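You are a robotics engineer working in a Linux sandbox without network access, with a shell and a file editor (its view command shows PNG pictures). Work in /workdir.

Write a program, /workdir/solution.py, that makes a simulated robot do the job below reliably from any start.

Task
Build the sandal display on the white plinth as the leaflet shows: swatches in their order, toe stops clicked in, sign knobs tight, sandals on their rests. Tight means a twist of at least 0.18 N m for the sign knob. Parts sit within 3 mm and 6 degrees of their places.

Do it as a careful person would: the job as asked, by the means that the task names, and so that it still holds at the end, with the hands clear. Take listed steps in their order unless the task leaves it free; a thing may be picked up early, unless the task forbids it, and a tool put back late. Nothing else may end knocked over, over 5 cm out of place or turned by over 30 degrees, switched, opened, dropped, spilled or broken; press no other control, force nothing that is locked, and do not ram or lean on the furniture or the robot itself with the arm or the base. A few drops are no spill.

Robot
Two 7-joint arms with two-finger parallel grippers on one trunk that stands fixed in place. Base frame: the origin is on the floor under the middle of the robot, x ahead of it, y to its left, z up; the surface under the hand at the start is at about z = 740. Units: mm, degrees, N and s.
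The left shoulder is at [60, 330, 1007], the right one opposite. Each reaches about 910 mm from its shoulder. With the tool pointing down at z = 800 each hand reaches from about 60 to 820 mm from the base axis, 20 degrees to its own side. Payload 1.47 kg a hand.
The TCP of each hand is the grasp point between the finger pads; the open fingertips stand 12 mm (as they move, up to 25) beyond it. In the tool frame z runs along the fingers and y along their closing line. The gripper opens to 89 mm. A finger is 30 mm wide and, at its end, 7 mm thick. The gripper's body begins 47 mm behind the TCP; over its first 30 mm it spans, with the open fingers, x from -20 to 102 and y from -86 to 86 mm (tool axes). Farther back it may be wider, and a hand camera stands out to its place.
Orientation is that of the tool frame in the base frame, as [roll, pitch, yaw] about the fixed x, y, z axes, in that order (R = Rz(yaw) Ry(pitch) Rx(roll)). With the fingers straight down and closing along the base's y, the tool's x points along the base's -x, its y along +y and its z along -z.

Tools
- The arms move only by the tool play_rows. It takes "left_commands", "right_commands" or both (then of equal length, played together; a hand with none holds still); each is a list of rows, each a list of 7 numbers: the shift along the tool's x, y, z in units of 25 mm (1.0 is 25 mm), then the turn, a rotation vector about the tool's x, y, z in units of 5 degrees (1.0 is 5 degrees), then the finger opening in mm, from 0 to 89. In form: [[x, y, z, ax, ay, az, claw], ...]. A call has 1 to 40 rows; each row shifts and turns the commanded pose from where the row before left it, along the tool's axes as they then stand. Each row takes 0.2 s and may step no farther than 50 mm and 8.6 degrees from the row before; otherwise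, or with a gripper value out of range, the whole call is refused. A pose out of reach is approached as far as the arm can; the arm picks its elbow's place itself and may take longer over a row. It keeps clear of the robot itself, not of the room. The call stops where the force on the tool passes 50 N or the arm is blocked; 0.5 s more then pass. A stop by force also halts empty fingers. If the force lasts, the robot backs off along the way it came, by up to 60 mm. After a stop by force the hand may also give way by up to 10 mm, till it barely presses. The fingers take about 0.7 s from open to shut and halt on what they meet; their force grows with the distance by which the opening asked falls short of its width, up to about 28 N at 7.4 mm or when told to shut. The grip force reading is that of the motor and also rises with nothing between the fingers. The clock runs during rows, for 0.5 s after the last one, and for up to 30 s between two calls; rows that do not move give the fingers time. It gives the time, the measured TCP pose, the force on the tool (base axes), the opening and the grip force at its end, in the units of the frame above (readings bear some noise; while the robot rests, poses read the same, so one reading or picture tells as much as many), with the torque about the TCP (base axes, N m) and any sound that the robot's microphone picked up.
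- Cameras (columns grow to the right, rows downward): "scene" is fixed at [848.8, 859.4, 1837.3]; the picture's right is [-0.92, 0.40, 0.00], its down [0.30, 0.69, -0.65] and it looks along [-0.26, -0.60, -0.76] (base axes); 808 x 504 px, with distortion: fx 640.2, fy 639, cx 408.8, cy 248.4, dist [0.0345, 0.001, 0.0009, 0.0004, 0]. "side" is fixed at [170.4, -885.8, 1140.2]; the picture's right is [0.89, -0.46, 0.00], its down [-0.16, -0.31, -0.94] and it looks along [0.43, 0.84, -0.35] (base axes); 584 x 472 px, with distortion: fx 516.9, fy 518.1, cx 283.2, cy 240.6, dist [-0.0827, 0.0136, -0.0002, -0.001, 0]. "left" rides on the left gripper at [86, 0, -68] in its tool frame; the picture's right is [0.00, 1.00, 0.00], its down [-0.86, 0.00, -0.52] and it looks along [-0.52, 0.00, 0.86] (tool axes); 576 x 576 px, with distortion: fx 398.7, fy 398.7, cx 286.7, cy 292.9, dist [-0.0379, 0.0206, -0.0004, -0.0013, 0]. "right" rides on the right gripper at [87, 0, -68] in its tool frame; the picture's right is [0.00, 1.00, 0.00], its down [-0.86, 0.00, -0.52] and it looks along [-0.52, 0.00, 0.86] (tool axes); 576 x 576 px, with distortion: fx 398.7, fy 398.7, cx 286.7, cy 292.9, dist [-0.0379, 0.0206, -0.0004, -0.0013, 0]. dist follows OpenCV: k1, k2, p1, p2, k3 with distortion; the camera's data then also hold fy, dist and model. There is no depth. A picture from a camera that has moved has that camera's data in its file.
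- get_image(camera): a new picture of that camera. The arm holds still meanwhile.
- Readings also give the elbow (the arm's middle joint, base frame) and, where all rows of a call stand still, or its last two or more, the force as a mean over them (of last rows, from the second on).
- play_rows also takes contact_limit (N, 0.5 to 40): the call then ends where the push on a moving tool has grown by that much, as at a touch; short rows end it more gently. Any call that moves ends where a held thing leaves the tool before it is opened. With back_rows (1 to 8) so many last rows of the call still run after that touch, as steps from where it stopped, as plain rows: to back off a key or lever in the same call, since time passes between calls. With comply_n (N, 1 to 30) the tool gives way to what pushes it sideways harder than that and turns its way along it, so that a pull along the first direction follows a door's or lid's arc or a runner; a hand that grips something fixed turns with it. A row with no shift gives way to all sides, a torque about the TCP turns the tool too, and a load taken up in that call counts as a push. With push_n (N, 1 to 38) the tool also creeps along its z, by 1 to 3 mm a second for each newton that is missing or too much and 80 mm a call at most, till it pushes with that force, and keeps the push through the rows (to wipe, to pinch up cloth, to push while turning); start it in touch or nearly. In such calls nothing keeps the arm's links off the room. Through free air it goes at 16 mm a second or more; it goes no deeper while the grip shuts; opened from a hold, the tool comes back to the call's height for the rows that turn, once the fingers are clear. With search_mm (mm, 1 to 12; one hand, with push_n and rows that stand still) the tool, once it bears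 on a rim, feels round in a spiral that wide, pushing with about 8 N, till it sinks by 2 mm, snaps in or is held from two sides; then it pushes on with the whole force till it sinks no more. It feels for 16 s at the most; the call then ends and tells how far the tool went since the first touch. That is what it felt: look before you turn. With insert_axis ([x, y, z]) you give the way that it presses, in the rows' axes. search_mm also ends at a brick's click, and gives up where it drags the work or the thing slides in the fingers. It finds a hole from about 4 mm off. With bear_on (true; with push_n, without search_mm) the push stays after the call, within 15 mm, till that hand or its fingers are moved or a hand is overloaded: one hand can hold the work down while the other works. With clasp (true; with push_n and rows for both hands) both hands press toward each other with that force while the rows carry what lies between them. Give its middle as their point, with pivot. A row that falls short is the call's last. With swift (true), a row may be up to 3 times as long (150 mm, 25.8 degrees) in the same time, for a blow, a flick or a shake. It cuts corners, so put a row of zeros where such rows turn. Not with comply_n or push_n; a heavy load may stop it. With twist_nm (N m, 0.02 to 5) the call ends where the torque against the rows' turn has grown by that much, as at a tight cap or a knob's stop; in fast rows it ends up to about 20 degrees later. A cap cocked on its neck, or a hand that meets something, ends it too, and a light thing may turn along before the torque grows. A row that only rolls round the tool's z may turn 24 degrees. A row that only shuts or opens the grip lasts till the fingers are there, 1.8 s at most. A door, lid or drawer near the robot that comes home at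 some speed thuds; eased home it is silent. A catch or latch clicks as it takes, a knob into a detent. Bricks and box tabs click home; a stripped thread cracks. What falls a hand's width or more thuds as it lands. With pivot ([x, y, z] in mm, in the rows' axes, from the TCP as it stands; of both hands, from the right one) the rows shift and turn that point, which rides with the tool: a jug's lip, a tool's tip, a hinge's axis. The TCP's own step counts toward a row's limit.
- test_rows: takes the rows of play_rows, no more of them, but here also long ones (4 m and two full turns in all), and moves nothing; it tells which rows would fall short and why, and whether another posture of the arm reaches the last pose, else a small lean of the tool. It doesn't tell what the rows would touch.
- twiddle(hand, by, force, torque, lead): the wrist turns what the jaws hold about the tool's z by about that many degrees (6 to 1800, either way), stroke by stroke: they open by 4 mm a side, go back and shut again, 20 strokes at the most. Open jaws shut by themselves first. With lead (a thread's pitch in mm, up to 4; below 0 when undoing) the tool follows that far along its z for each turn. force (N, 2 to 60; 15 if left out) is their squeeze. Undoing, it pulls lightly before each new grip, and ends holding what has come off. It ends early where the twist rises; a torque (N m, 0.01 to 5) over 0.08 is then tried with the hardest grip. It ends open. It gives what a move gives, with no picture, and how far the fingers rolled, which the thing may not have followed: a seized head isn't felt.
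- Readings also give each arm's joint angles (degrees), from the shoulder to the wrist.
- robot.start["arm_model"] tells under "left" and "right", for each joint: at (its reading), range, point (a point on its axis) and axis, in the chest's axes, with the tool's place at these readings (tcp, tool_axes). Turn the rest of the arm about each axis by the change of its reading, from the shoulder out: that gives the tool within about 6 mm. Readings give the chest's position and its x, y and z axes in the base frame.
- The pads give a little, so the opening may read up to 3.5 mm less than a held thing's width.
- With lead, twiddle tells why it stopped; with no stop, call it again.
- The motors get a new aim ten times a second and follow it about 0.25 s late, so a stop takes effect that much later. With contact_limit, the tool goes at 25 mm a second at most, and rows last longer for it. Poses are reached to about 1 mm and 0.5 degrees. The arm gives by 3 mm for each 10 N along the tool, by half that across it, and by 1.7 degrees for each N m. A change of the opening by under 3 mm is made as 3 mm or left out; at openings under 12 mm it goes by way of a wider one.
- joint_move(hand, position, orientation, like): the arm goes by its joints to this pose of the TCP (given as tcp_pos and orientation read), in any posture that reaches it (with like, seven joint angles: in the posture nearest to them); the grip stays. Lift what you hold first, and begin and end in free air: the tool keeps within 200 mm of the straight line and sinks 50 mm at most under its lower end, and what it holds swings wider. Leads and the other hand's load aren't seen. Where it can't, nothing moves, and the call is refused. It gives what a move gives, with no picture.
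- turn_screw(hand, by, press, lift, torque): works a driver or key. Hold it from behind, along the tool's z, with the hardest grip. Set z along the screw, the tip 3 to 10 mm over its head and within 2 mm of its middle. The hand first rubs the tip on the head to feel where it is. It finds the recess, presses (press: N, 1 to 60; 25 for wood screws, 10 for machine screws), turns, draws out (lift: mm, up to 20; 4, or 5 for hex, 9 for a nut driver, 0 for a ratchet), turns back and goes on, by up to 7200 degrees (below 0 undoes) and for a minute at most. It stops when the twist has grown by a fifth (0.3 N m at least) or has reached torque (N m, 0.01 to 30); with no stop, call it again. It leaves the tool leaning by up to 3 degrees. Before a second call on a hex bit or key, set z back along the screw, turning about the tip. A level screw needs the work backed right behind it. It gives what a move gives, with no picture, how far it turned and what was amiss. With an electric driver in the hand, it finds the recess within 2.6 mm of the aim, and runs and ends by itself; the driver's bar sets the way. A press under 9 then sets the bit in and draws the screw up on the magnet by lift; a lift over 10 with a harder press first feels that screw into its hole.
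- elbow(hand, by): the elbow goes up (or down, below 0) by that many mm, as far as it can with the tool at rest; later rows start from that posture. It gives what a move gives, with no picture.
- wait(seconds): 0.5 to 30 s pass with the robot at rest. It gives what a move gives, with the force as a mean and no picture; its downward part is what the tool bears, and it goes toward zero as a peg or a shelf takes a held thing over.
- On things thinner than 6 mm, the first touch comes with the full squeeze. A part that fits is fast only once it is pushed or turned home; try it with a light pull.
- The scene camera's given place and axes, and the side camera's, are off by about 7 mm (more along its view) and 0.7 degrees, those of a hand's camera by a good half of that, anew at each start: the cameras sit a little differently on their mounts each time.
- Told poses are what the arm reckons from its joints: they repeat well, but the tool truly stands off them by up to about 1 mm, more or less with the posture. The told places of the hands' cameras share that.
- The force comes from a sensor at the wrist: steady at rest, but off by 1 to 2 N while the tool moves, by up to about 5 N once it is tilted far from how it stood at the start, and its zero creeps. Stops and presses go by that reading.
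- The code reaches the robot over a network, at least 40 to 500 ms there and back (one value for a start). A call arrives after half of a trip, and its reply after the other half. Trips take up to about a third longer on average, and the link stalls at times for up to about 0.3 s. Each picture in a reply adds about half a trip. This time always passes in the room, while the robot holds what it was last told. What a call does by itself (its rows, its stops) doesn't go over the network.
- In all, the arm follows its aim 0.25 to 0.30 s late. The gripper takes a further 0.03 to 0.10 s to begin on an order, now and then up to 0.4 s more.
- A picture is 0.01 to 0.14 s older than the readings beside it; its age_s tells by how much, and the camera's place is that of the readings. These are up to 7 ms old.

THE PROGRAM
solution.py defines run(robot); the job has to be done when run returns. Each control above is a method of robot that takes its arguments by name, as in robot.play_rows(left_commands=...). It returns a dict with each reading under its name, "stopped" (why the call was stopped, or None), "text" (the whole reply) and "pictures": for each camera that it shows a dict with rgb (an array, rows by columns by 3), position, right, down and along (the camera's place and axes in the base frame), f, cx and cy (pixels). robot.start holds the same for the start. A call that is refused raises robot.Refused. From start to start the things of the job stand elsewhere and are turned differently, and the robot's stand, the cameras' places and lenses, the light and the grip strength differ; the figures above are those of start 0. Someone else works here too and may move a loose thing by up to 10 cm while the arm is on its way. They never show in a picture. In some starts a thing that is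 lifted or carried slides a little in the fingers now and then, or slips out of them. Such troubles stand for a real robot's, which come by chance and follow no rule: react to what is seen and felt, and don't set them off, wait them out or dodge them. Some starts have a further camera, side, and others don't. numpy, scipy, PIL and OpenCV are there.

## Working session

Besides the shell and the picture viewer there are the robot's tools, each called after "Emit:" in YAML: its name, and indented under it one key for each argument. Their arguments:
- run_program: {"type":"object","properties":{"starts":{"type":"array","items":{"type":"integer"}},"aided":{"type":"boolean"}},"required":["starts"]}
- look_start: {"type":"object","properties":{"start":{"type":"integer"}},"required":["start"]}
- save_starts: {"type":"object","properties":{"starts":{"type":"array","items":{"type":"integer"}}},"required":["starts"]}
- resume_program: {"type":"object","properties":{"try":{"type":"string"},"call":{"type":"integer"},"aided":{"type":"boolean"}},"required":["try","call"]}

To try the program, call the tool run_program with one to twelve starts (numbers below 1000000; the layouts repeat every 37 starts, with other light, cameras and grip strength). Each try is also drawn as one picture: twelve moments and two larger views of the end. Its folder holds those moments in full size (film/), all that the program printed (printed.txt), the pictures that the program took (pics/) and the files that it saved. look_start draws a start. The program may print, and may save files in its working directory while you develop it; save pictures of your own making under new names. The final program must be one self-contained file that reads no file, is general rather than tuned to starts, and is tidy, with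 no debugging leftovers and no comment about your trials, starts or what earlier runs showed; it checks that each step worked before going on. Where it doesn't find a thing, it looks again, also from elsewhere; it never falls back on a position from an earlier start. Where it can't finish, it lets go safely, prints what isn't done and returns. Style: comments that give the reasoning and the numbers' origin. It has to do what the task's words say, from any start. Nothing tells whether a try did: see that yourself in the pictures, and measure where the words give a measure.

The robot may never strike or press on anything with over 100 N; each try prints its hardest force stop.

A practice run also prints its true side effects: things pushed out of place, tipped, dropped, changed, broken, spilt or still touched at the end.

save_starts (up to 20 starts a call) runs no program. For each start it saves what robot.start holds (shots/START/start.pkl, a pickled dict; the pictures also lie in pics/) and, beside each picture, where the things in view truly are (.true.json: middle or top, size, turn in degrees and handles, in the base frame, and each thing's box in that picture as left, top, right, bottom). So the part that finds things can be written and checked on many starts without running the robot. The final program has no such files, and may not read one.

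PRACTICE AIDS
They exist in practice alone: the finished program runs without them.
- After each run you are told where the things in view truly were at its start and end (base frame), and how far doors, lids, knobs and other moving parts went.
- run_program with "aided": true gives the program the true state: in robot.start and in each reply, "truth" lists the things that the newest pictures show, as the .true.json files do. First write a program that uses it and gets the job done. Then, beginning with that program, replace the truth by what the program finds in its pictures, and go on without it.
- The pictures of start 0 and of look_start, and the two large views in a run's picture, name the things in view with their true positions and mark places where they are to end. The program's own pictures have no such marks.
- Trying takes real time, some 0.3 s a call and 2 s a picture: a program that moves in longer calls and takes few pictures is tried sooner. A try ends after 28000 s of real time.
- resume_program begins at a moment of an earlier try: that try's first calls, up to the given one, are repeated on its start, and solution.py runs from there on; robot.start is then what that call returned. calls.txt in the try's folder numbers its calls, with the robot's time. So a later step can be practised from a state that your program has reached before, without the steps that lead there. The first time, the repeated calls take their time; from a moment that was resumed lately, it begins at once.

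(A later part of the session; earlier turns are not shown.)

```bash
cd /workdir; cat src/h_bench.py
```

```text
# ----------------------------------------------------------------------------------------------
# The bench: what is known to stand where, and how to look at it.
# ----------------------------------------------------------------------------------------------

TABLE_HEIGHT = 740.0                   # as the task states it
WHOLE_TABLE = ((-210, 345), (-600, 500))


class Bench:
    def __init__(self, robot):
        self.link = Link(robot)
        self.arms = self.left, self.right = Arm(self.link, 'left'), Arm(self.link, 'right')
        self.plinth, self.fixtures = plinth_shape(), fixture_boxes()
        self.kit = None
        self.parts = []
        # Till they are seen, the leaflet may be anywhere behind the board, and the parts anywhere on it.
        self.leaflet = box((0, 250), (-280, 390), (-20, 330), pose((220, 0, -20), spin(Y * 30)))
        self.unseen = np.vstack([box((-220, 300), (-500, 500), (-40, 50)),
                                 box((-60, 100), (380, 440), (0, 195)), box((-60, 100), (-440, -380), (0, 195))])

    def other(self, arm):
        return self.right if arm is self.left else self.left

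    def nearer(self, point):
        """The arm for a place; the one that is already at work keeps it if the place is near the middle."""
        return min(self.arms, key=lambda arm: np.linalg.norm(point - arm.shoulder) + 60 * self.parked(arm))

    def things(self, without=()):
        """Boxes of all that stands on the table."""
        boxes = [moved(self.fixtures, self.kit)]
        boxes += [part.boxes() for part in self.parts if part.pose is not None and part not in without]
        return np.vstack(boxes)

    def surroundings(self, without=()):
        if self.kit is None:
            return box((200, 1500), (-1500, 1500), (0, TABLE_HEIGHT + 215))
        # Other people's things begin 80 mm beyond the board's right edge: small cubes, then taller ones.
        zones = np.vstack([self.leaflet, self.unseen, box((105, 290), (-700, -517), (-40, 3)),
                           box((-300, 600), (-1200, -700), (-40, 200))])
        boxes = [self.things(without), moved(zones, self.kit)]
        # A fallen part may stand in a seat again, or lean on something near the place of its fall.
        for part in self.parts:
            boxes += [moved(part.shape.boxes, T) for T in part.seats]
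            if part.seats and part.pose is None:
                half, foot = 0.6 * part.shape.size.max(), (*part.lost_at[:2], self.kit[2, 3])
                boxes.append(box((-half, half), (-half, half), (-40, half), pose(foot)))
        return np.vstack(boxes)

    def obstacles(self, arm, without=()):
        return np.vstack([self.surroundings(without), grown(self.other(arm).own_boxes(), 10)])

    def way_to(self, arm, T, opening=None, tries=0):
        start, obstacles, hand = arm.stance(), self.obstacles(arm), arm.hand()
        for goal in arm.stances(T):
            ends = start, goal, hand, hand if opening is None else hand_boxes(opening), obstacles
            way = arm.route(*ends) or arm.detour(*ends, tries)
            if way and arm.reaches(way):
                return way
        return None

    def go(self, arm, T, opening=None):
        way = self.way_to(arm, T, opening, 1000)
        if not way:
            self.unwind(arm)
            way = self.way_to(arm, T, opening, 2000)
        if not way:
            raise Trouble(f'the {arm.name} arm finds no free way')
        arm.follow(way, opening)

    def unwind(self, arm):
        """To an easy posture, high over the arm's own side, from which most ways are open."""
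        here = arm.stance()
        for out, up in ((430, 60), (380, 130), (480, 0)):
            place = arm.shoulder + out * unit((here.p - arm.shoulder) * (1, 1, 0)) + Z * up
            heading = arm.bearing(place) + np.clip(here.heading - arm.bearing(here.p), -90, 90)
            way = self.way_to(arm, pose(place, tool_axes(heading)), tries=600)
            if way:
                return arm.follow(way)
        log('no unwind')  #DEV

    def berth_of(self, arm):
        """Out to its own side and high up, where the other arm has the whole plinth."""
        return arm.shoulder + (250, arm.side * 260, 90)

    def parked(self, arm):
        return np.linalg.norm(arm.tool()[:3, 3] - self.berth_of(arm)) < 30

    def park(self, arm):
        place = self.berth_of(arm)
        for attempt in range(2):
            if self.parked(arm):
                return
            here = arm.stance()
            roll = np.clip(here.heading - arm.bearing(here.p), -120, 120)
            for turn in (roll, 0, -roll):
                way = self.way_to(arm, pose(place, tool_axes(arm.bearing(place) + turn)))
                if way:
                    return arm.follow(way)
            self.unwind(arm)
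        raise Trouble(f'the {arm.name} arm finds no way aside')

    def use(self, arm):
        self.park(self.other(arm))
        return arm

    def discount(self, views, without=()):
        """Make the views pass over the edges of all that is known."""
        things = [(part.shape, part.pose) for part in self.parts if part.pose is not None and part not in without]
        for view in views:
            view.discount(things, *(moved(boxes, self.kit) for boxes in (self.fixtures[1:], TABLE_TOP, self.leaflet)))

    def snap(self, arm):
        view = arm.view()
        view.others = self.other(arm).own_boxes(with_load=False)
        keep(view, arm, self)  #DEV
        return view

    def look(self, arm, points, distance, prefer=None, without=(), leans=(-20, 0, 20, 40)):
        """A picture of some points from about that distance.

        prefer(sight, tools) gives further costs, in seconds, for the lines of sight on offer."""
        points = np.atleast_2d(points)
        middle = (points.min(0) + points.max(0)) / 2
        rolls, leans, scales = np.reshape(np.meshgrid(np.arange(-165, 166, 22), leans, (1, 1.25, 1.6, 2)), (3, -1))
        axes = tool_axes(arm.bearing(middle) + rolls, leans)
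        sight = axes @ CAMERA[:3, 2]
        tools = pose(middle - sight * (distance * scales)[:, None] - axes @ CAMERA[:3, 3], axes)
        gaps, strain = arm.room(tools, hand_boxes(WIDE_OPEN), self.obstacles(arm))
        cost = 4 * strain + 12 * (scales - 1) + np.where(gaps < 13, np.inf, 0)
        cost += prefer(sight, tools) if prefer else 0
        here, things = arm.stance(), grown(self.things(without), -1) if self.kit is not None else ()
        for k in np.nonzero(np.isfinite(cost))[0]:
            eye = apply(tools[k], CAMERA[:3, 3])
            cost[k] += 25 * np.mean(ray_lengths(eye, points - eye, things) < 1)
            cost[k] += 0.6 * here.seconds_to(Stance.near(tools[k], arm.bearing(middle) + rolls[k]))
        for attempt in range(16):
            k = cost.argmin()
            way = np.isfinite(cost[k]) and self.way_to(arm, tools[k], WIDE_OPEN)
            if way:
                arm.follow(way, WIDE_OPEN)
                return self.snap(arm)
            cost += 6 * (np.linalg.norm(spin_of(axes[k].T @ axes), axis=1) < 30)
            cost[k] = np.inf
            if attempt == 7:
                self.unwind(arm)
        raise Trouble(f'the {arm.name} arm finds no place to look from')

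    def find_kit(self):
        """Find the plinth, learn from it how the hands' cameras truly sit, and survey the board."""
        height = TABLE_HEIGHT - TABLE_Z
        first = [View(self.link.robot.start['pictures'][arm.name], arm.told(), arm.width(), arm.seat)
                 for arm in self.arms]
        kit = find_plinth(self.plinth, first, height)
        for arm, x in ((self.left, 500), (self.right, 500), (self.left, 650), (self.right, 400)):
            if kit is None:
                first.append(self.look(self.use(arm), (x, 60 * arm.side, height), 480, leans=(10, 25, 40)))
                kit = find_plinth(self.plinth, first[::-1], height)
        if kit is None:
            raise Trouble('the plinth was not found')
        self.kit, views, touches = kit, [], []
        for arm in self.arms:
            self.use(arm)
            rolls = np.array([-140, -70, 0, 70, 140])
            if arm.stance().heading > arm.bearing(kit[:3, 3]):
                rolls = rolls[::-1]
            own = []
            for roll, lean in zip(rolls, (10, 45, -5, 40, 15)):
                wanted = tool_axes(arm.bearing(kit[:3, 3]) + roll, lean)
                own.append(self.look(arm, kit[:3, 3], 330, leans=(-5, 10, 25, 45), prefer=lambda sight, tools: (
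                    np.linalg.norm(spin_of(wanted.T @ tools[:, :3, :3]), axis=1))))
            arm.seat.white = white_of(own, self.kit)
            self.kit, found = calibrate(self.plinth, self.kit, own, self.fixtures, False)
            if np.median(found) < 0.4:
                raise Trouble(f'the {arm.name} camera does not show the plinth well enough')
            touches.append(self.touch_plinth(arm))
            views += self.survey(arm) + own
        self.kit[2, 3] = np.mean(touches)
        for arm, touch in zip(self.arms, touches):
            arm.seat.offset[2] = self.kit[2, 3] - touch
        for view in views:
            view.update()
        # The survey sees the plinth from far aside, which tells its turn from that of the cameras.
        for _ in range(2):
            self.kit = calibrate(self.plinth, self.kit, views, self.fixtures, True)[0]
        log('kit', self.kit[:3, 3], round(yaw_of(self.kit), 2), touches, [arm.seat.offset for arm in self.arms])  #DEV
        return views

    def touch_plinth(self, arm):
        """The height of the plinth's top as this arm reckons it, by a light touch of the fingertips."""
        spot, opening = apply(self.kit, (-70, 0, 0)), 40.0
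        here = arm.stance()
        heading = arm.bearing(spot) + np.clip(here.heading - arm.bearing(here.p), -120, 120)
        self.go(arm, pose(spot + Z * 110, tool_axes(heading)), opening)
        arm.straight_to(pose(spot + Z * (fingertip(opening) + 10), tool_axes(heading)))
        if not arm.shift(Z * -22, mm=1.5, contact_limit=3)['stopped']:
            raise Trouble('the plinth is not where it was seen')
        height = arm.told()[2, 3] - fingertip(arm.width())
        arm.shift(Z * 100)
        return height

    def survey(self, arm):
        """Four pictures of the arm's half of the board, each slanted another way."""
        views = []
        for x, y, slant in ((-130, 370, (0.15, -0.1)), (-40, 330, (-0.3, 0.35)), (70, 340, (0.35, 0.3)), (170, 330, (0, -0.1))):
            wanted = unit((slant[0], slant[1] * arm.side, -1))
            views.append(self.look(arm, apply(self.kit, (x, y * arm.side, BOARD_Z)), 400, leans=(0, 15, 30, 45),
                                   prefer=lambda sight, tools: 0.4 * angle(sight, wanted)))
        return views

    def read_leaflet(self):
        """Find where the leaflet stands, and read the swatches' order, far to near, from its plan."""
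        shape, views = leaflet_shape(), []

        def facing(sight, tools):
            return 0.5 * angle(sight, (0.8, 0, -0.6))

        def best(poses, doubt, reaches):
            return max((fit(shape, T, views, (), doubt, reaches) for T in poses), key=lambda result: result[1])

        for arm, y in ((self.right, 0), (self.left, 60), (self.right, -80)):
            views.append(self.look(self.use(arm), apply(self.kit, (300, y, 70)), 400, facing, leans=(-40, -25, -10)))
            # Its long lines tell distance and turn wherever it stands sideways; that is scanned next.
            T = best([self.kit @ pose((x, 0, TABLE_Z + 3), spin(Z * yaw)) for x in range(205, 311, 15)
                      for yaw in range(-12, 13, 4)], ON_SURFACE, (12, 7, 3))[0]
            T = best([T @ pose(Y * aside) for aside in range(-240, 241, 6)], ON_SURFACE, (5, 3))[0]
            T, share, _ = best([T], (9, 9, 2, 1, 2, 5), (6, 4, 3, 2, 2))
            log('leaflet', (inverse(self.kit) @ T)[:3, 3], yaw_of(T), share)  #DEV
            if share > 0.5:
                self.leaflet = grown(moved(shape.boxes, inverse(self.kit) @ T), 5)
                view = self.look(arm, apply(T, on_leaflet(0.77, 0.15)), 200, facing, leans=(-40, -25, -10, 5))
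                order = swatch_order(view, fit(shape, T, [view], (), (2, 2, 1, 0.3, 0.3, 0.3), (6, 4, 3, 2, 2))[0])
                if order:
                    return order
        raise Trouble('the leaflet could not be read')

    def spot(self, parts, views):
        """Give those of the parts a pose that the views show at a place not taken by another."""
        offers, things = [], self.things()
        for shape in {part.shape for part in parts}:
            alike = [part for part in parts if part.shape is shape]
            count = 8 if alike[0].colour == 'black' else 2 + len(alike)
            offers += [(share, T, shape) for share, T in sightings(alike[0], views, self.kit, things, WHOLE_TABLE, count)]
        for share, T, shape in sorted(offers, key=lambda offer: -offer[0]):
            waiting = [part for part in parts if part.shape is shape and part.pose is None]
            if waiting and share > 0.3 and self.vacant(shape, T):
                waiting[0].pose, waiting[0].sure = T, False
                log('spot', waiting[0].name, share, self.where(waiting[0]))  #DEV

    def where(self, part):  #DEV
        return apply(inverse(self.kit), part.middle()).round(1), round(part.tilt(), 1), round(yaw_of(part.pose), 1), truth_error(part)  #DEV

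    def vacant(self, shape, T):
        others = [part.boxes() for part in self.parts if part.pose is not None]
        return not others or clearance(grown(moved(shape.boxes, T), -5)[None], np.vstack(others))[0] > 0

    def searches(self, part):
        """Ever wider searches, as pictures and the area to scan: round the place of loss, then the whole table."""
        if part.lost_at is not None:
            x, y, _ = apply(inverse(self.kit), part.lost_at)
            point, views = apply(self.kit, (x, y, BOARD_Z)), []
            for distance in (380, 300):
                for _ in range(3):
                    views.append(self.look(self.use(self.nearer(point)), point, distance, from_new_side(views, 40),
                                           leans=(-15, 0, 15, 30, 45)))
                yield views, ((x - 240, x + 240), (y - 240, y + 240))
        for arm in sorted(self.arms, key=self.parked):
            for y in (330, 90):
                views = []
                for x in (-110, 190, -50, 130, 40):
                    views.append(self.look(self.use(arm), apply(self.kit, (x, y * arm.side, BOARD_Z)), 400,
                                           from_new_side(views, 35), leans=(-15, 0, 15, 30, 45)))
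                yield views, (WHOLE_TABLE[0], (y * arm.side - 260, y * arm.side + 260))

    def confirm(self, part, view, doubt=(0.5, 0.5, 0.4, 1, 1, 2)):
        """Whether a picture shows the part about where it is thought to be; if so, refine its pose.

        One picture tells little along its line of sight, so only clear evidence shifts the pose."""
        T, share, length = fit(part.shape, part.pose, [view], self.things([part]), doubt, (12, 8, 5, 3, 2, 2))
        log('confirm', part.name, share, length, (T - part.pose)[:3, 3], spin_of(T[:3, :3] @ part.pose[:3, :3].T))  #DEV
        show(part, T, view, self, 'confirm %.2f' % share)  #DEV
        if share < part.proof or length < 60:
            return False
        part.pose = T
        return True

    def close_look(self, part, views):
        points = apply(part.pose, part.shape.middle + np.vstack([np.eye(3), -np.eye(3)]) * part.shape.size * 0.3)
        distance = 150 + 0.65 * part.shape.size.max()
        views.append(self.look(self.use(self.nearer(part.middle())), points, distance, from_new_side(views, 45), [part]))

    def examine(self, part):
        """Close pictures from several sides tell the part's pose, and that it is this part.

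        The dark parts are told apart here: a place that shows another one is handed over to it."""
        views, x, y = [], *apply(inverse(self.kit), part.middle())[:2]
        reach = 45 + part.shape.size.max() / 2
        area = ((x - reach, x + reach), (y - reach, y + reach))
        rivals = {other.shape: other for other in self.parts if other.colour == part.colour == 'black' and not other.sure}
        self.close_look(part, views)
        for _ in range(4):
            self.close_look(part, views)
            near = [other for other in self.parts if other.pose is not None and other.colour == part.colour == 'black'
                    and np.linalg.norm(other.middle() - part.middle()) < 20]
            things = self.things(near + [part])
            if not part.colour:
                self.discount([view for view in views if view.news is None], [part])
            T, share, length = fit(part.shape, part.pose, views, things, (8, 8, 3, 6, 6, 8))
            offers = [(share * min(1.0, length / 200) + 0.02, T, part)]
            if part.colour and (share < 0.5 or not part.sure):
                for kind in {**rivals, part.shape: part}.values():
                    offers += [(share, T, kind) for share, T in sightings(kind, views, self.kit, things, area, 2)
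                               if np.linalg.norm(apply(T, kind.shape.middle) - part.middle()) < 30]
            share, T, kind = max(offers, key=lambda offer: offer[0])
            log('examine', part.name, [(k.name, round(s, 2), round(angle(P[:3, 2], Z))) for s, P, k in offers])  #DEV
            for view in views[-2:]: show(kind, T, view, self, 'examine %.2f' % share)  #DEV
            if share < kind.proof:
                if len(views) < 3:
                    continue
                return False
            if kind is not part:
                self.hand_over(kind.shape, T)
                return False
            if part.sure or not part.doubles:
                break
            poses = [T] + [T @ double for double in part.doubles]
            # Parts come upright unless they have toppled, so that pose needs less proof.
            scores = [part.evidence(P, views, things) + 25 * (P[2, 2] > 0.8) for P in poses]
            part.pose = T = fit(part.shape, poses[np.argmax(scores)], views, things, reaches=(4, 3, 2, 2))[0]
            log('doubles', np.round(scores))  #DEV
            if np.diff(np.sort(scores))[-1] > 22:
                break
        part.pose, part.sure, part.seats = levelled(T, part), True, []
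        log('located', part.name, self.where(part))  #DEV
        return True

    def hand_over(self, shape, T):
        """One of the parts of this shape that has not been seen from close by is at T."""
        unsure = [part for part in self.parts if part.shape is shape and not part.sure]
        if unsure:
            part = min(unsure, key=lambda p: 0 if p.pose is None else np.linalg.norm((p.pose - T)[:3, 3]))
            part.pose = T

    def locate(self, part):
        """Make sure where a part is: by a close look where it is thought to be, or else at what a search turns up."""
        if part.pose is not None:
            if self.examine(part):
                return
            part.lose(part.middle())
        for views, area in self.searches(part):
            self.discount(views)
            offers = sightings(part, views, self.kit, self.things(), area, 6 if part.colour == 'black' else 3, fallen=True)
            log('search', part.name, [(round(share, 2), apply(inverse(self.kit) @ T, part.shape.middle).round()) for share, T in offers[:4]])  #DEV
            tried = []
            for share, T in offers:
                point = apply(T, part.shape.middle)
                new = all(np.linalg.norm(point - other) > part.shape.size.max() / 2 for other in tried)
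                if new and len(tried) < 3 and share > 0.27 and self.vacant(part.shape, T):
                    tried.append(point)
                    part.pose = T
                    if self.examine(part):
                        return
                    part.pose = None
        raise Trouble(f'the {part.name} was not found')

    def check_plinth(self):
        """The board is loose. If it has been pushed, all that stands on it has gone along."""
        views, arm = [], self.use(min(self.arms, key=self.parked))
        for _ in range(2):
            views.append(self.look(arm, self.kit[:3, 3], 380, from_new_side(views, 40), leans=(0, 15, 30, 45)))
        things = self.things()[3:]
        starts = [self.kit] + [T for T in [find_plinth(self.plinth, views, self.kit[2, 3])] if T is not None]
        T, share, _ = max((fit(self.plinth, T, views, things, ON_SURFACE, (16, 10, 5, 3, 2, 2)) for T in starts),
                          key=lambda result: result[1])
        motion = T @ inverse(self.kit)
        log('plinth', round(share, 2), (T - self.kit)[:3, 3], round(yaw_of(motion), 2))  #DEV
        if share > max(0.3, 0.08 + fit(self.plinth, self.kit, views, things, (0.1,) * 6, (2,))[1]) and (
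                np.linalg.norm((T - self.kit)[:3, 3]) > 1.5 or abs(yaw_of(motion)) > 0.5):
            for part in self.parts:
                if part.pose is not None and floor_height(*apply(inverse(self.kit), part.middle())[:2]) > TABLE_Z:
                    part.pose = motion @ part.pose
                part.seats = [motion @ seat for seat in part.seats]
            self.leaflet, self.kit = moved(self.leaflet, inverse(T) @ self.kit), T


def swatch_order(view, leaflet):
    """The colours of the five dots in the leaflet's plan, or None if they are not clear.

    Only the dots' differences from their mean count, so cast, exposure and blur drop out."""
    dots = apply(leaflet, on_leaflet(0.7225, np.linspace(0.1937, 0.0567, 5)))
    seen, known = (np.log(rgb + 6) - np.log(rgb + 6).mean(0) for rgb in (
        view.sample(view.picture(), view.project(dots)[None])[0], np.array(list(PRINTED.values()), float)))
    order = linear_sum_assignment(-seen @ known.T)[1]
    likeness = np.corrcoef(seen.ravel(), known[order].ravel())[0, 1]
    log('order', order, likeness)  #DEV
    return [list(PRINTED)[k] for k in order] if likeness > 0.85 and view.shows(dots).all() else None


def from_new_side(views, degrees):
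    """A preference for lines of sight that are steep, yet that far from all earlier ones."""
    def prefer(sight, tools):
        short = sum(np.maximum(degrees - angle(sight, view.camera[:3, 2]), 0) for view in views)
        return 0.4 * short + 0.08 * np.maximum(angle(sight, -Z) - (35 if views else 0), 0)
    return prefer


def levelled(T, part):
    """A round part that lies or leans, turned about its own axis so that its y is level."""
    if part.turns < 24 or angle(T[:3, 2], Z) < 4:
        return T
    return T @ pose(R=spin(Z * np.degrees(np.arctan2(T[2, 1], T[2, 0]))))
```

```bash
cd /workdir; cat src/i_porter.py
```

```text
# ----------------------------------------------------------------------------------------------
# Carrying: choosing a grip that suits both ends of the way, picking up, and setting in.
# ----------------------------------------------------------------------------------------------

APPROACH = 45.0        # back along the fingers; from there the hand camera has the part in mid-picture
HOVER = 14.0           # between a carried part and the mouth of its seat
TOUCH = 3.5            # N; the force reading wavers by up to 2 N while the tool moves


class Place:
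    """Where a part is to go: equally good poses, in the base frame or on another part.

    It goes in along its z by depth. Where it is wobbly, rubbing round on the rim would shift the seat or
    swivel the part in the fingers. A fine fit is only tried from upright. Once in, the part is shifted by nudge, in its own
    axes; settles is how it sinks when it is let go."""

    def __init__(self, poses, depth=0.0, base=None, wobbly=False, fine=False, nudge=None, settles=np.eye(4)):
        self.poses, self.depth, self.base = poses, depth, base
        self.wobbly, self.fine, self.nudge, self.settles = wobbly, fine, nudge, settles

    def goals(self):
        return self.base.pose @ self.poses if self.base else self.poses

    def has(self, part):
        off, turn = part.miss(self.goals()[0] @ self.settles)
        log('miss', part.name, round(off, 1), round(turn, 1), truth_error(part))  #DEV
        return off < 2.8 and turn < 5.5            # the task allows 3 mm and 6 degrees


def stand_off(arm, tools, hand, obstacles):
    """For each tool pose, the shift to where it is approached from, and whether that is free.

    That is back along the fingers, or straight up where the arm cannot reach so far back."""
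    back = -APPROACH * tools[:, :3, 2]
    back[np.isinf(Posture(arm.shoulder, shifted(tools, back)).strain())] = APPROACH * Z
    gaps, strain = arm.room(shifted(tools, back), hand, obstacles)
    return back, (gaps > 2.5) & np.isfinite(strain)


class Prices:
    """For each pose of a part and each of its grips: the tool's pose, heading and stand-off, how far
    the fingers can open there, and a cost in seconds. slacks are openings beyond the part, with costs."""

    def __init__(self, arm, part, tools, slacks, obstacles):
        self.tools = tools
        widths, size = np.array([grip.width for grip in part.grips]), self.tools.shape[:2]
        posture = Posture(arm.shoulder, self.tools.reshape(-1, 4, 4))
        self.heading = arm.bearing(self.tools[..., :3, 3]) + posture.roll.reshape(size)
        self.cost, self.opening, self.back = np.full(size, np.inf), np.zeros(size), np.zeros(size + (3,))
        strain = posture.strain().reshape(size)
        for width, (slack, extra) in itertools.product(set(widths), slacks):
            todo = np.isfinite(strain) & (self.tools[..., 2, 2] < 0.1) & (widths == width) & np.isinf(self.cost)
            gaps = np.zeros(size)
            gaps[todo] = arm.room(self.tools[todo], hand_boxes(width, width + slack), obstacles)[0]
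            todo &= gaps > 1.8
            self.back[todo], free = stand_off(arm, self.tools[todo], hand_boxes(width + slack), obstacles)
            self.cost[todo] = np.where(free, (extra + 8 * strain + 2 * ramp(gaps, 6, 1.8))[todo], np.inf)
            self.opening[todo] = width + slack

    def like(self, i, k):
        """Which entries have the tool turned within 25 degrees of that entry's."""
        return np.einsum('...ij,ij', self.tools[..., :3, :3], self.tools[i, k, :3, :3]) > 1 + 2 * np.cos(np.radians(25))


class Errand:
    """One planned pick and place."""

    def __init__(self, arm, part, grip, opening, way, back, place, choice):
        self.arm, self.part, self.grip, self.opening, self.way, self.back = arm, part, grip, opening, way, back
        self.place, self.choice = place, choice


def way_in(goal, depth):
    """The direction out of a seat; on a flat top that is simply up."""
    return goal[:3, 2] if depth else Z


class Porter(Bench):
    def plan(self, part, place, limit=np.inf):
        """The cheapest errand that brings a part to a place, or None."""
        obstacles, starts, goals = self.surroundings([part]), part.pose @ part.alike(), place.goals()
        picks = starts[:, None] @ np.array([grip.closing_in for grip in part.grips])
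        puts = goals[:, None] @ np.array([grip.tool for grip in part.grips])
        taking = [Prices(arm, part, picks, ((16, 0), (8, 4)), obstacles) for arm in self.arms]
        giving = [Prices(arm, part, puts, ((10, 0),), obstacles) for arm in self.arms]
        above = np.array([way_in(goal, place.depth) for goal in goals]) * (place.depth + HOVER)
        for arm, prices in zip(self.arms, giving):
            prices.cost += 4 * Posture(arm.shoulder, shifted(puts, above[:, None]).reshape(-1, 4, 4)).strain().reshape(puts.shape[:2])
        # The hand turns by 40 degrees a second, and a change of arms takes a few seconds.
        total = np.array([(a.cost + np.abs(a.heading - arm.stance().heading) / 80 + 4 * self.parked(arm))[:, None]
                          + b.cost + np.abs(a.heading[:, None] - b.heading) / 40
                          for arm, a, b in zip(self.arms, taking, giving)]) + [grip.cost for grip in part.grips]
        for attempt in range(16):
            side, i, j, k = np.unravel_index(total.argmin(), total.shape)
            if not total[side, i, j, k] < limit:
                return None
            arm, grip, opening = self.use(self.arms[side]), part.grips[k], taking[side].opening[i, k]
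            if attempt == 8:
                self.unwind(arm)
            pick, put, back = taking[side].tools[i, k], giving[side].tools[j, k], taking[side].back[i, k]
            tries = 200 if attempt > 2 else 0
            way = self.way_to(arm, shifted(pick, back), opening, tries)
            log('plan', part.name, arm.name, round(total[side, i, j, k], 1), 'grip', grip.width, grip.tool[:3, 3], round(angle(grip.tool[:3, 2], -Z)), 'open', opening, 'headings', round(taking[side].heading[i, k]), round(giving[side].heading[j, k]), 'way', bool(way))  #DEV
            if not way:
                total[side] += 6 * taking[side].like(i, k)[:, None]
                total[side, i, :, k] = np.inf
            elif self.can_carry(arm, part, grip, way, pick, put, above[j], tries):
                part.pose = starts[i]
                return Errand(arm, part, grip, opening, way, back, place, j)
            else:
                total[side] += 6 * giving[side].like(j, k)
                total[side, i, j, k] = np.inf
        return None

    def can_carry(self, arm, part, grip, way, pick, put, above, tries):
        obstacles = self.obstacles(arm, [part])
        hand = np.vstack([hand_boxes(grip.width), moved(part.shape.boxes, inverse(grip.tool))])
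        lift = self.lift_needed(arm, pick, hand, obstacles)
        passed = np.array([shifted(pick, (way[-1].p - pick[:3, 3]) / 2), shifted(put, above / 2), backed(put, APPROACH / 2)])
        if lift is None or arm.room(passed, hand_boxes(grip.width + 8), obstacles)[0].min() < 1.5:
            log('  no lift or passage', lift)  #DEV
            return False
        down = Stance.near(pick, way[-1].heading)
        for hover in arm.stances(shifted(put, above)):
            ends = down.at(down.p + Z * lift), hover, hand, hand, obstacles
            onward = arm.route(*ends) or arm.detour(*ends, tries)
            if onward and arm.reaches(way + [down] + onward + [hover.at(put[:3, 3])]):
                return True
        log('  no onward', bool(onward))  #DEV
        return False

    @staticmethod
    def lift_needed(arm, tool, hand, obstacles):
        """How far the hand must rise till its load is out of any hole and clear of its neighbours."""
        heights = np.arange(15, 140, 5.0)
        clear = arm.room(shifted(tool, heights[:, None] * Z), hand, obstacles)[0] >= 7
        return heights[clear.argmax()] if clear.any() else None

    def resting_place(self, part, lie, goal):
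        """Poses at up to three free, flat spots on the way to the goal, where a part can be taken anew."""
        body = (corners(part.shape.boxes).reshape(-1, 3) - part.shape.middle) @ lie.T
        reach = np.linalg.norm(body[:, :2], axis=1).max()
        x, y = np.mgrid[-150:320:15, -450:451:15].reshape(2, -1)
        floor = floor_height(x, y)
        flat = np.all([floor_height(x + u, y + v) == floor for u, v, _ in oblong(reach + 8, reach + 8, 0)], axis=0)
        spots = self.kit @ pose(np.c_[x, y, floor][flat])
        hollows = moved(np.vstack([box((-140, 75), (108, 136), (0, 6)), box((-145, -119), (-140, -88), (0, 6))]), self.kit)
        room = clearance(moved(box((-reach, reach), (-reach, reach), (30, 110)), spots), self.surroundings([part]))
        room = np.minimum(room, clearance(moved(box((-reach, reach), (-reach, reach), (4, 30)), spots),
                                          np.vstack([self.surroundings([part])[3:], hollows])))
        points, ends = spots[:, :3, 3], (part.middle(), goal[:3, 3])
        far = np.max([np.linalg.norm(points - self.arms[int(end[1] < 0)].shoulder, axis=1) for end in ends], axis=0)
        cost = np.maximum(far, 560) + 0.2 * sum(np.linalg.norm(points - end, axis=1) for end in ends) - 8 * room
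        cost[(room < 10) | (np.linalg.norm(points - ends[0], axis=1) < 40)] = np.inf
        poses, turns = [], spin(np.arange(0, 360, 15)[:, None] * Z)
        while len(poses) < 3 and np.isfinite(cost).any():
            point = points[cost.argmin()]
            poses.append(pose(point - Z * body[:, 2].min(), turns @ lie) @ pose(-part.shape.middle))
            cost[np.linalg.norm(points - point, axis=1) < 70] = np.inf
        if not poses:
            raise Trouble(f'there is no room to set the {part.name} down')
        return Place(np.concatenate(poses))

    def next_errand(self, part, place, regripped):
        """Straight to the place if that is easy; else the part is stood up or laid down on the way."""
        goal, errand = place.goals()[0], None
        if not (place.fine and part.tilt() > 10):
            errand = self.plan(part, place, np.inf if regripped or not part.stands else 28)
        if not errand and part.stands:
            errand = self.plan(part, self.resting_place(part, np.eye(3), goal)) or self.plan(part, place)
            errand = errand or self.plan(part, self.resting_place(part, spin(Y * 90), goal))
        if not errand:
            raise Trouble(f'no grip brings the {part.name} to its place')
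        return errand

    def close_in(self, errand):
        """Go to a part, see that it is still there, and shut the fingers on it."""
        arm, part, grip = errand.arm, errand.part, errand.grip
        arm.follow(errand.way, errand.opening)
        planned, part.sure = part.pose, False
        if not self.confirm(part, self.snap(arm)):
            raise Trouble(f'the {part.name} is not where it was')
        off, turn = part.miss(planned)
        if off > 6 or turn > 8:
            raise Trouble(f'the {part.name} has moved')
        tool = part.pose @ grip.closing_in
        arm.settle(shifted(tool, errand.back), 1.0)
        if arm.straight_to(tool, mm=6, contact_limit=6)['stopped']:
            self.withdraw(arm)
            raise Trouble(f'the fingers met something at the {part.name}')
        arm.settle(tool, 0.8)
        arm.grip(0)
        log('gripped', part.name, arm.width(), grip.width, truth_error(part))  #DEV
        # The pads centre the part and turn it square; along them it stays where it was.
        arm.part, arm.span = part, grip.width
        arm.held = pose((inverse(arm.tool()) @ tool)[:3, 3] * (1, 0, 1)) @ inverse(grip.tool)
        if not arm.holds():
            self.let_go(arm, errand.opening)
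            raise Trouble(f'the fingers did not get the {part.name}')

    def pick(self, errand):
        arm, part = errand.arm, errand.part
        self.close_in(errand)
        taken_from, part.pose = arm.tool() @ arm.held, None
        lift = self.lift_needed(arm, arm.tool(), arm.hand(), self.obstacles(arm)) or 60.0
        arm.source = Place(taken_from[None], max(lift - 12, 0) if angle(taken_from[:3, 2], Z) < 8 else 0)
        if arm.shift(Z * lift, mm=12)['stopped'] or not arm.holds():
            raise Trouble(f'the {part.name} did not come along')

    def check_hold(self, arm, view):
        """See whether the held part has slid down or swivelled between the pads, and if so, refit it.

        The hand camera sees it from one side only, so a part that seems in place is left as it is."""
        part, before = arm.part, view.tool @ arm.held
        (_, firm_share, _), (free, share, length) = (
            fit(part.shape, before, [view], (), doubt, reaches, view.tool[:3, :3]) for doubt, reaches in (
                ((0.3, 0.2, 0.3, 0.2, 0.3, 0.2), (6, 4, 3, 2, 2)), ((2, 0.2, 4, 0.2, 4, 0.2), (24, 16, 10, 5, 3, 2, 2))))
        shift = apply(before, part.shape.middle)[2] - apply(free, part.shape.middle)[2]
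        swivel = np.linalg.norm(spin_of(free[:3, :3] @ before[:3, :3].T))
        slid = share > max(0.5, firm_share + 0.15) and length > 60 and (shift > 2 or swivel > 5)
        log('in hand', part.name, 'SLID' * int(slid), round(firm_share, 2), round(shift, 1), round(share, 2), round(length), view.tool[:3, :3].T @ (apply(free, part.shape.middle) - apply(before, part.shape.middle)), round(view.tool[:3, 1] @ spin_of(free[:3, :3] @ before[:3, :3].T), 1), truth_error(part, before), truth_error(part, free))  #DEV
        show(part, free, view, self, 'hand %.2f' % share)  #DEV
        DEV['views'][-1]['held'] = (part.name, arm.held) if 'DEV' in globals() else 0  #DEV
        if slid:
            arm.held = inverse(view.tool) @ free

    def put(self, arm, place, choice):
        """Carry the held part to a place, set it in and let go."""
        part = arm.part

        def aim():
            goal = place.goals()[choice]
            return goal @ inverse(arm.held), way_in(goal, place.depth)

        tool, axis = aim()
        self.go(arm, shifted(tool, axis * (place.depth + HOVER)))
        for _ in range(3):
            view = self.snap(arm)
            if not arm.holds():
                raise Trouble(f'the {part.name} has slipped out')
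            self.check_hold(arm, view)
            if place.base:
                view.others = np.vstack([view.others, moved(part.shape.boxes, view.tool @ arm.held)])
                self.confirm(place.base, view, place.base.play)
            tool, axis = aim()
            if self.lower(arm, tool, axis, place):
                goal = place.goals()[choice]
                if place.nudge is not None:
                    arm.shift(goal[:3, :3] @ place.nudge)
                self.let_go(arm, arm.span + 10)
                part.pose = goal @ place.settles
                part.sure = self.confirm(part, self.snap(arm))
                return
            arm.straight_to(shifted(tool, axis * (place.depth + HOVER)), mm=12)
        raise Trouble(f'the {part.name} does not go into its place')

    def lower(self, arm, tool, axis, place):
        """Bring the tool down along the axis to a pose, feeling for the mouth of the seat."""
        def short():
            return (arm.tool() - tool)[:3, 3] @ axis

        def descend(to, mm, limit=TOUCH):
            arm.shift(axis * (to - short()), mm, contact_limit=limit)
            if not arm.holds():
                raise Trouble(f'the {arm.part.name} has slipped out')

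        depth, mouth = place.depth, shifted(tool, axis * (place.depth + 4))
        arm.straight_to(mouth, mm=8, contact_limit=6)
        arm.settle(mouth)
        descend(depth - 6, 1.5)
        log('  touch', round(short(), 1), 'of', depth, arm.read('contact_force'))  #DEV
        if depth and place.wobbly:
            # Taps in rings, 1.3 mm apart: about the play of the pins in their holes.
            sideways = spin(swing(Z, axis))
            for offset in np.vstack([ring(1.3 * k, 0, count=5 * k) for k in (1, 2, 3)]):
                if short() < depth - 3:
                    break
                arm.shift(axis * (depth + 2.5 - short()))
                arm.settle(shifted(tool, axis * (depth + 2.5) + sideways @ offset))
                descend(depth - 6, 1.5)
                log('  peck', offset, round(short(), 1))  #DEV
        elif depth and short() > depth - 3:
            arm.press(-axis, 9, search_mm=4)
            log('  search', round(short(), 1), (arm.tool() - tool)[:3, 3])  #DEV
        # A part may have slid in the fingers unseen, so it counts as in once it is well down;
        # the look after letting go decides.
        enough = min(0.55 * depth, 7) if depth else 9
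        if depth > 6 and 1.5 < short() < depth - 3:
            descend(-3, 4 if depth > 12 else 1.5, 5)
            if short() > enough:
                arm.press(-axis, 11, search_mm=1.5)
        log('  seated', round(short(), 1), (arm.tool() - tool)[:3, 3], arm.read('contact_force'))  #DEV
        return short() < enough

    def let_go(self, arm, opening):
        arm.part.pose, arm.part = arm.tool() @ arm.held, None
        arm.grip(max(opening, 14))             # under 12 mm the fingers go by way of a wider opening
        self.withdraw(arm)

    @staticmethod
    def withdraw(arm):
        tool = arm.tool()
        arm.straight_to(shifted(tool, stand_off(arm, tool[None], arm.hand(), ())[0][0]), mm=20)

    def recover(self):
        """After trouble: put back what is still held, and note where anything else was lost."""
        for arm in self.arms:
            if arm.part and arm.holds():
                try:
                    arm.shift(Z * (self.lift_needed(arm, arm.tool(), arm.hand(), self.obstacles(arm)) or 30), mm=12)
                    self.put(arm, arm.source, 0)
                except Trouble:
                    log('could not put back')  #DEV
            if arm.part:
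                part, at = arm.part, apply(arm.tool() @ arm.held, arm.part.shape.middle)
                if arm.holds():
                    arm.shift(Z * -250, mm=5, contact_limit=TOUCH)
                self.let_go(arm, arm.span + 16)
                part.lose(at)

    def bring(self, part, place):
        """Find a part, carry it to its place and see it there; after any trouble, look and try again."""
        regripped, failures = False, 0
        for _ in range(12):
            try:
                if not part.sure:
                    self.locate(part)
                if place.has(part):
                    return
                errand = self.next_errand(part, place, regripped)
                self.pick(errand)
                self.put(errand.arm, errand.place, errand.choice)
                regripped = part.tilt() < 10
            except Trouble as trouble:
                log('TROUBLE', trouble)  #DEV
                self.recover()
                failures += 1
                if failures == 5:
                    raise
        raise Trouble(f'the {part.name} does not stay in its place')
```

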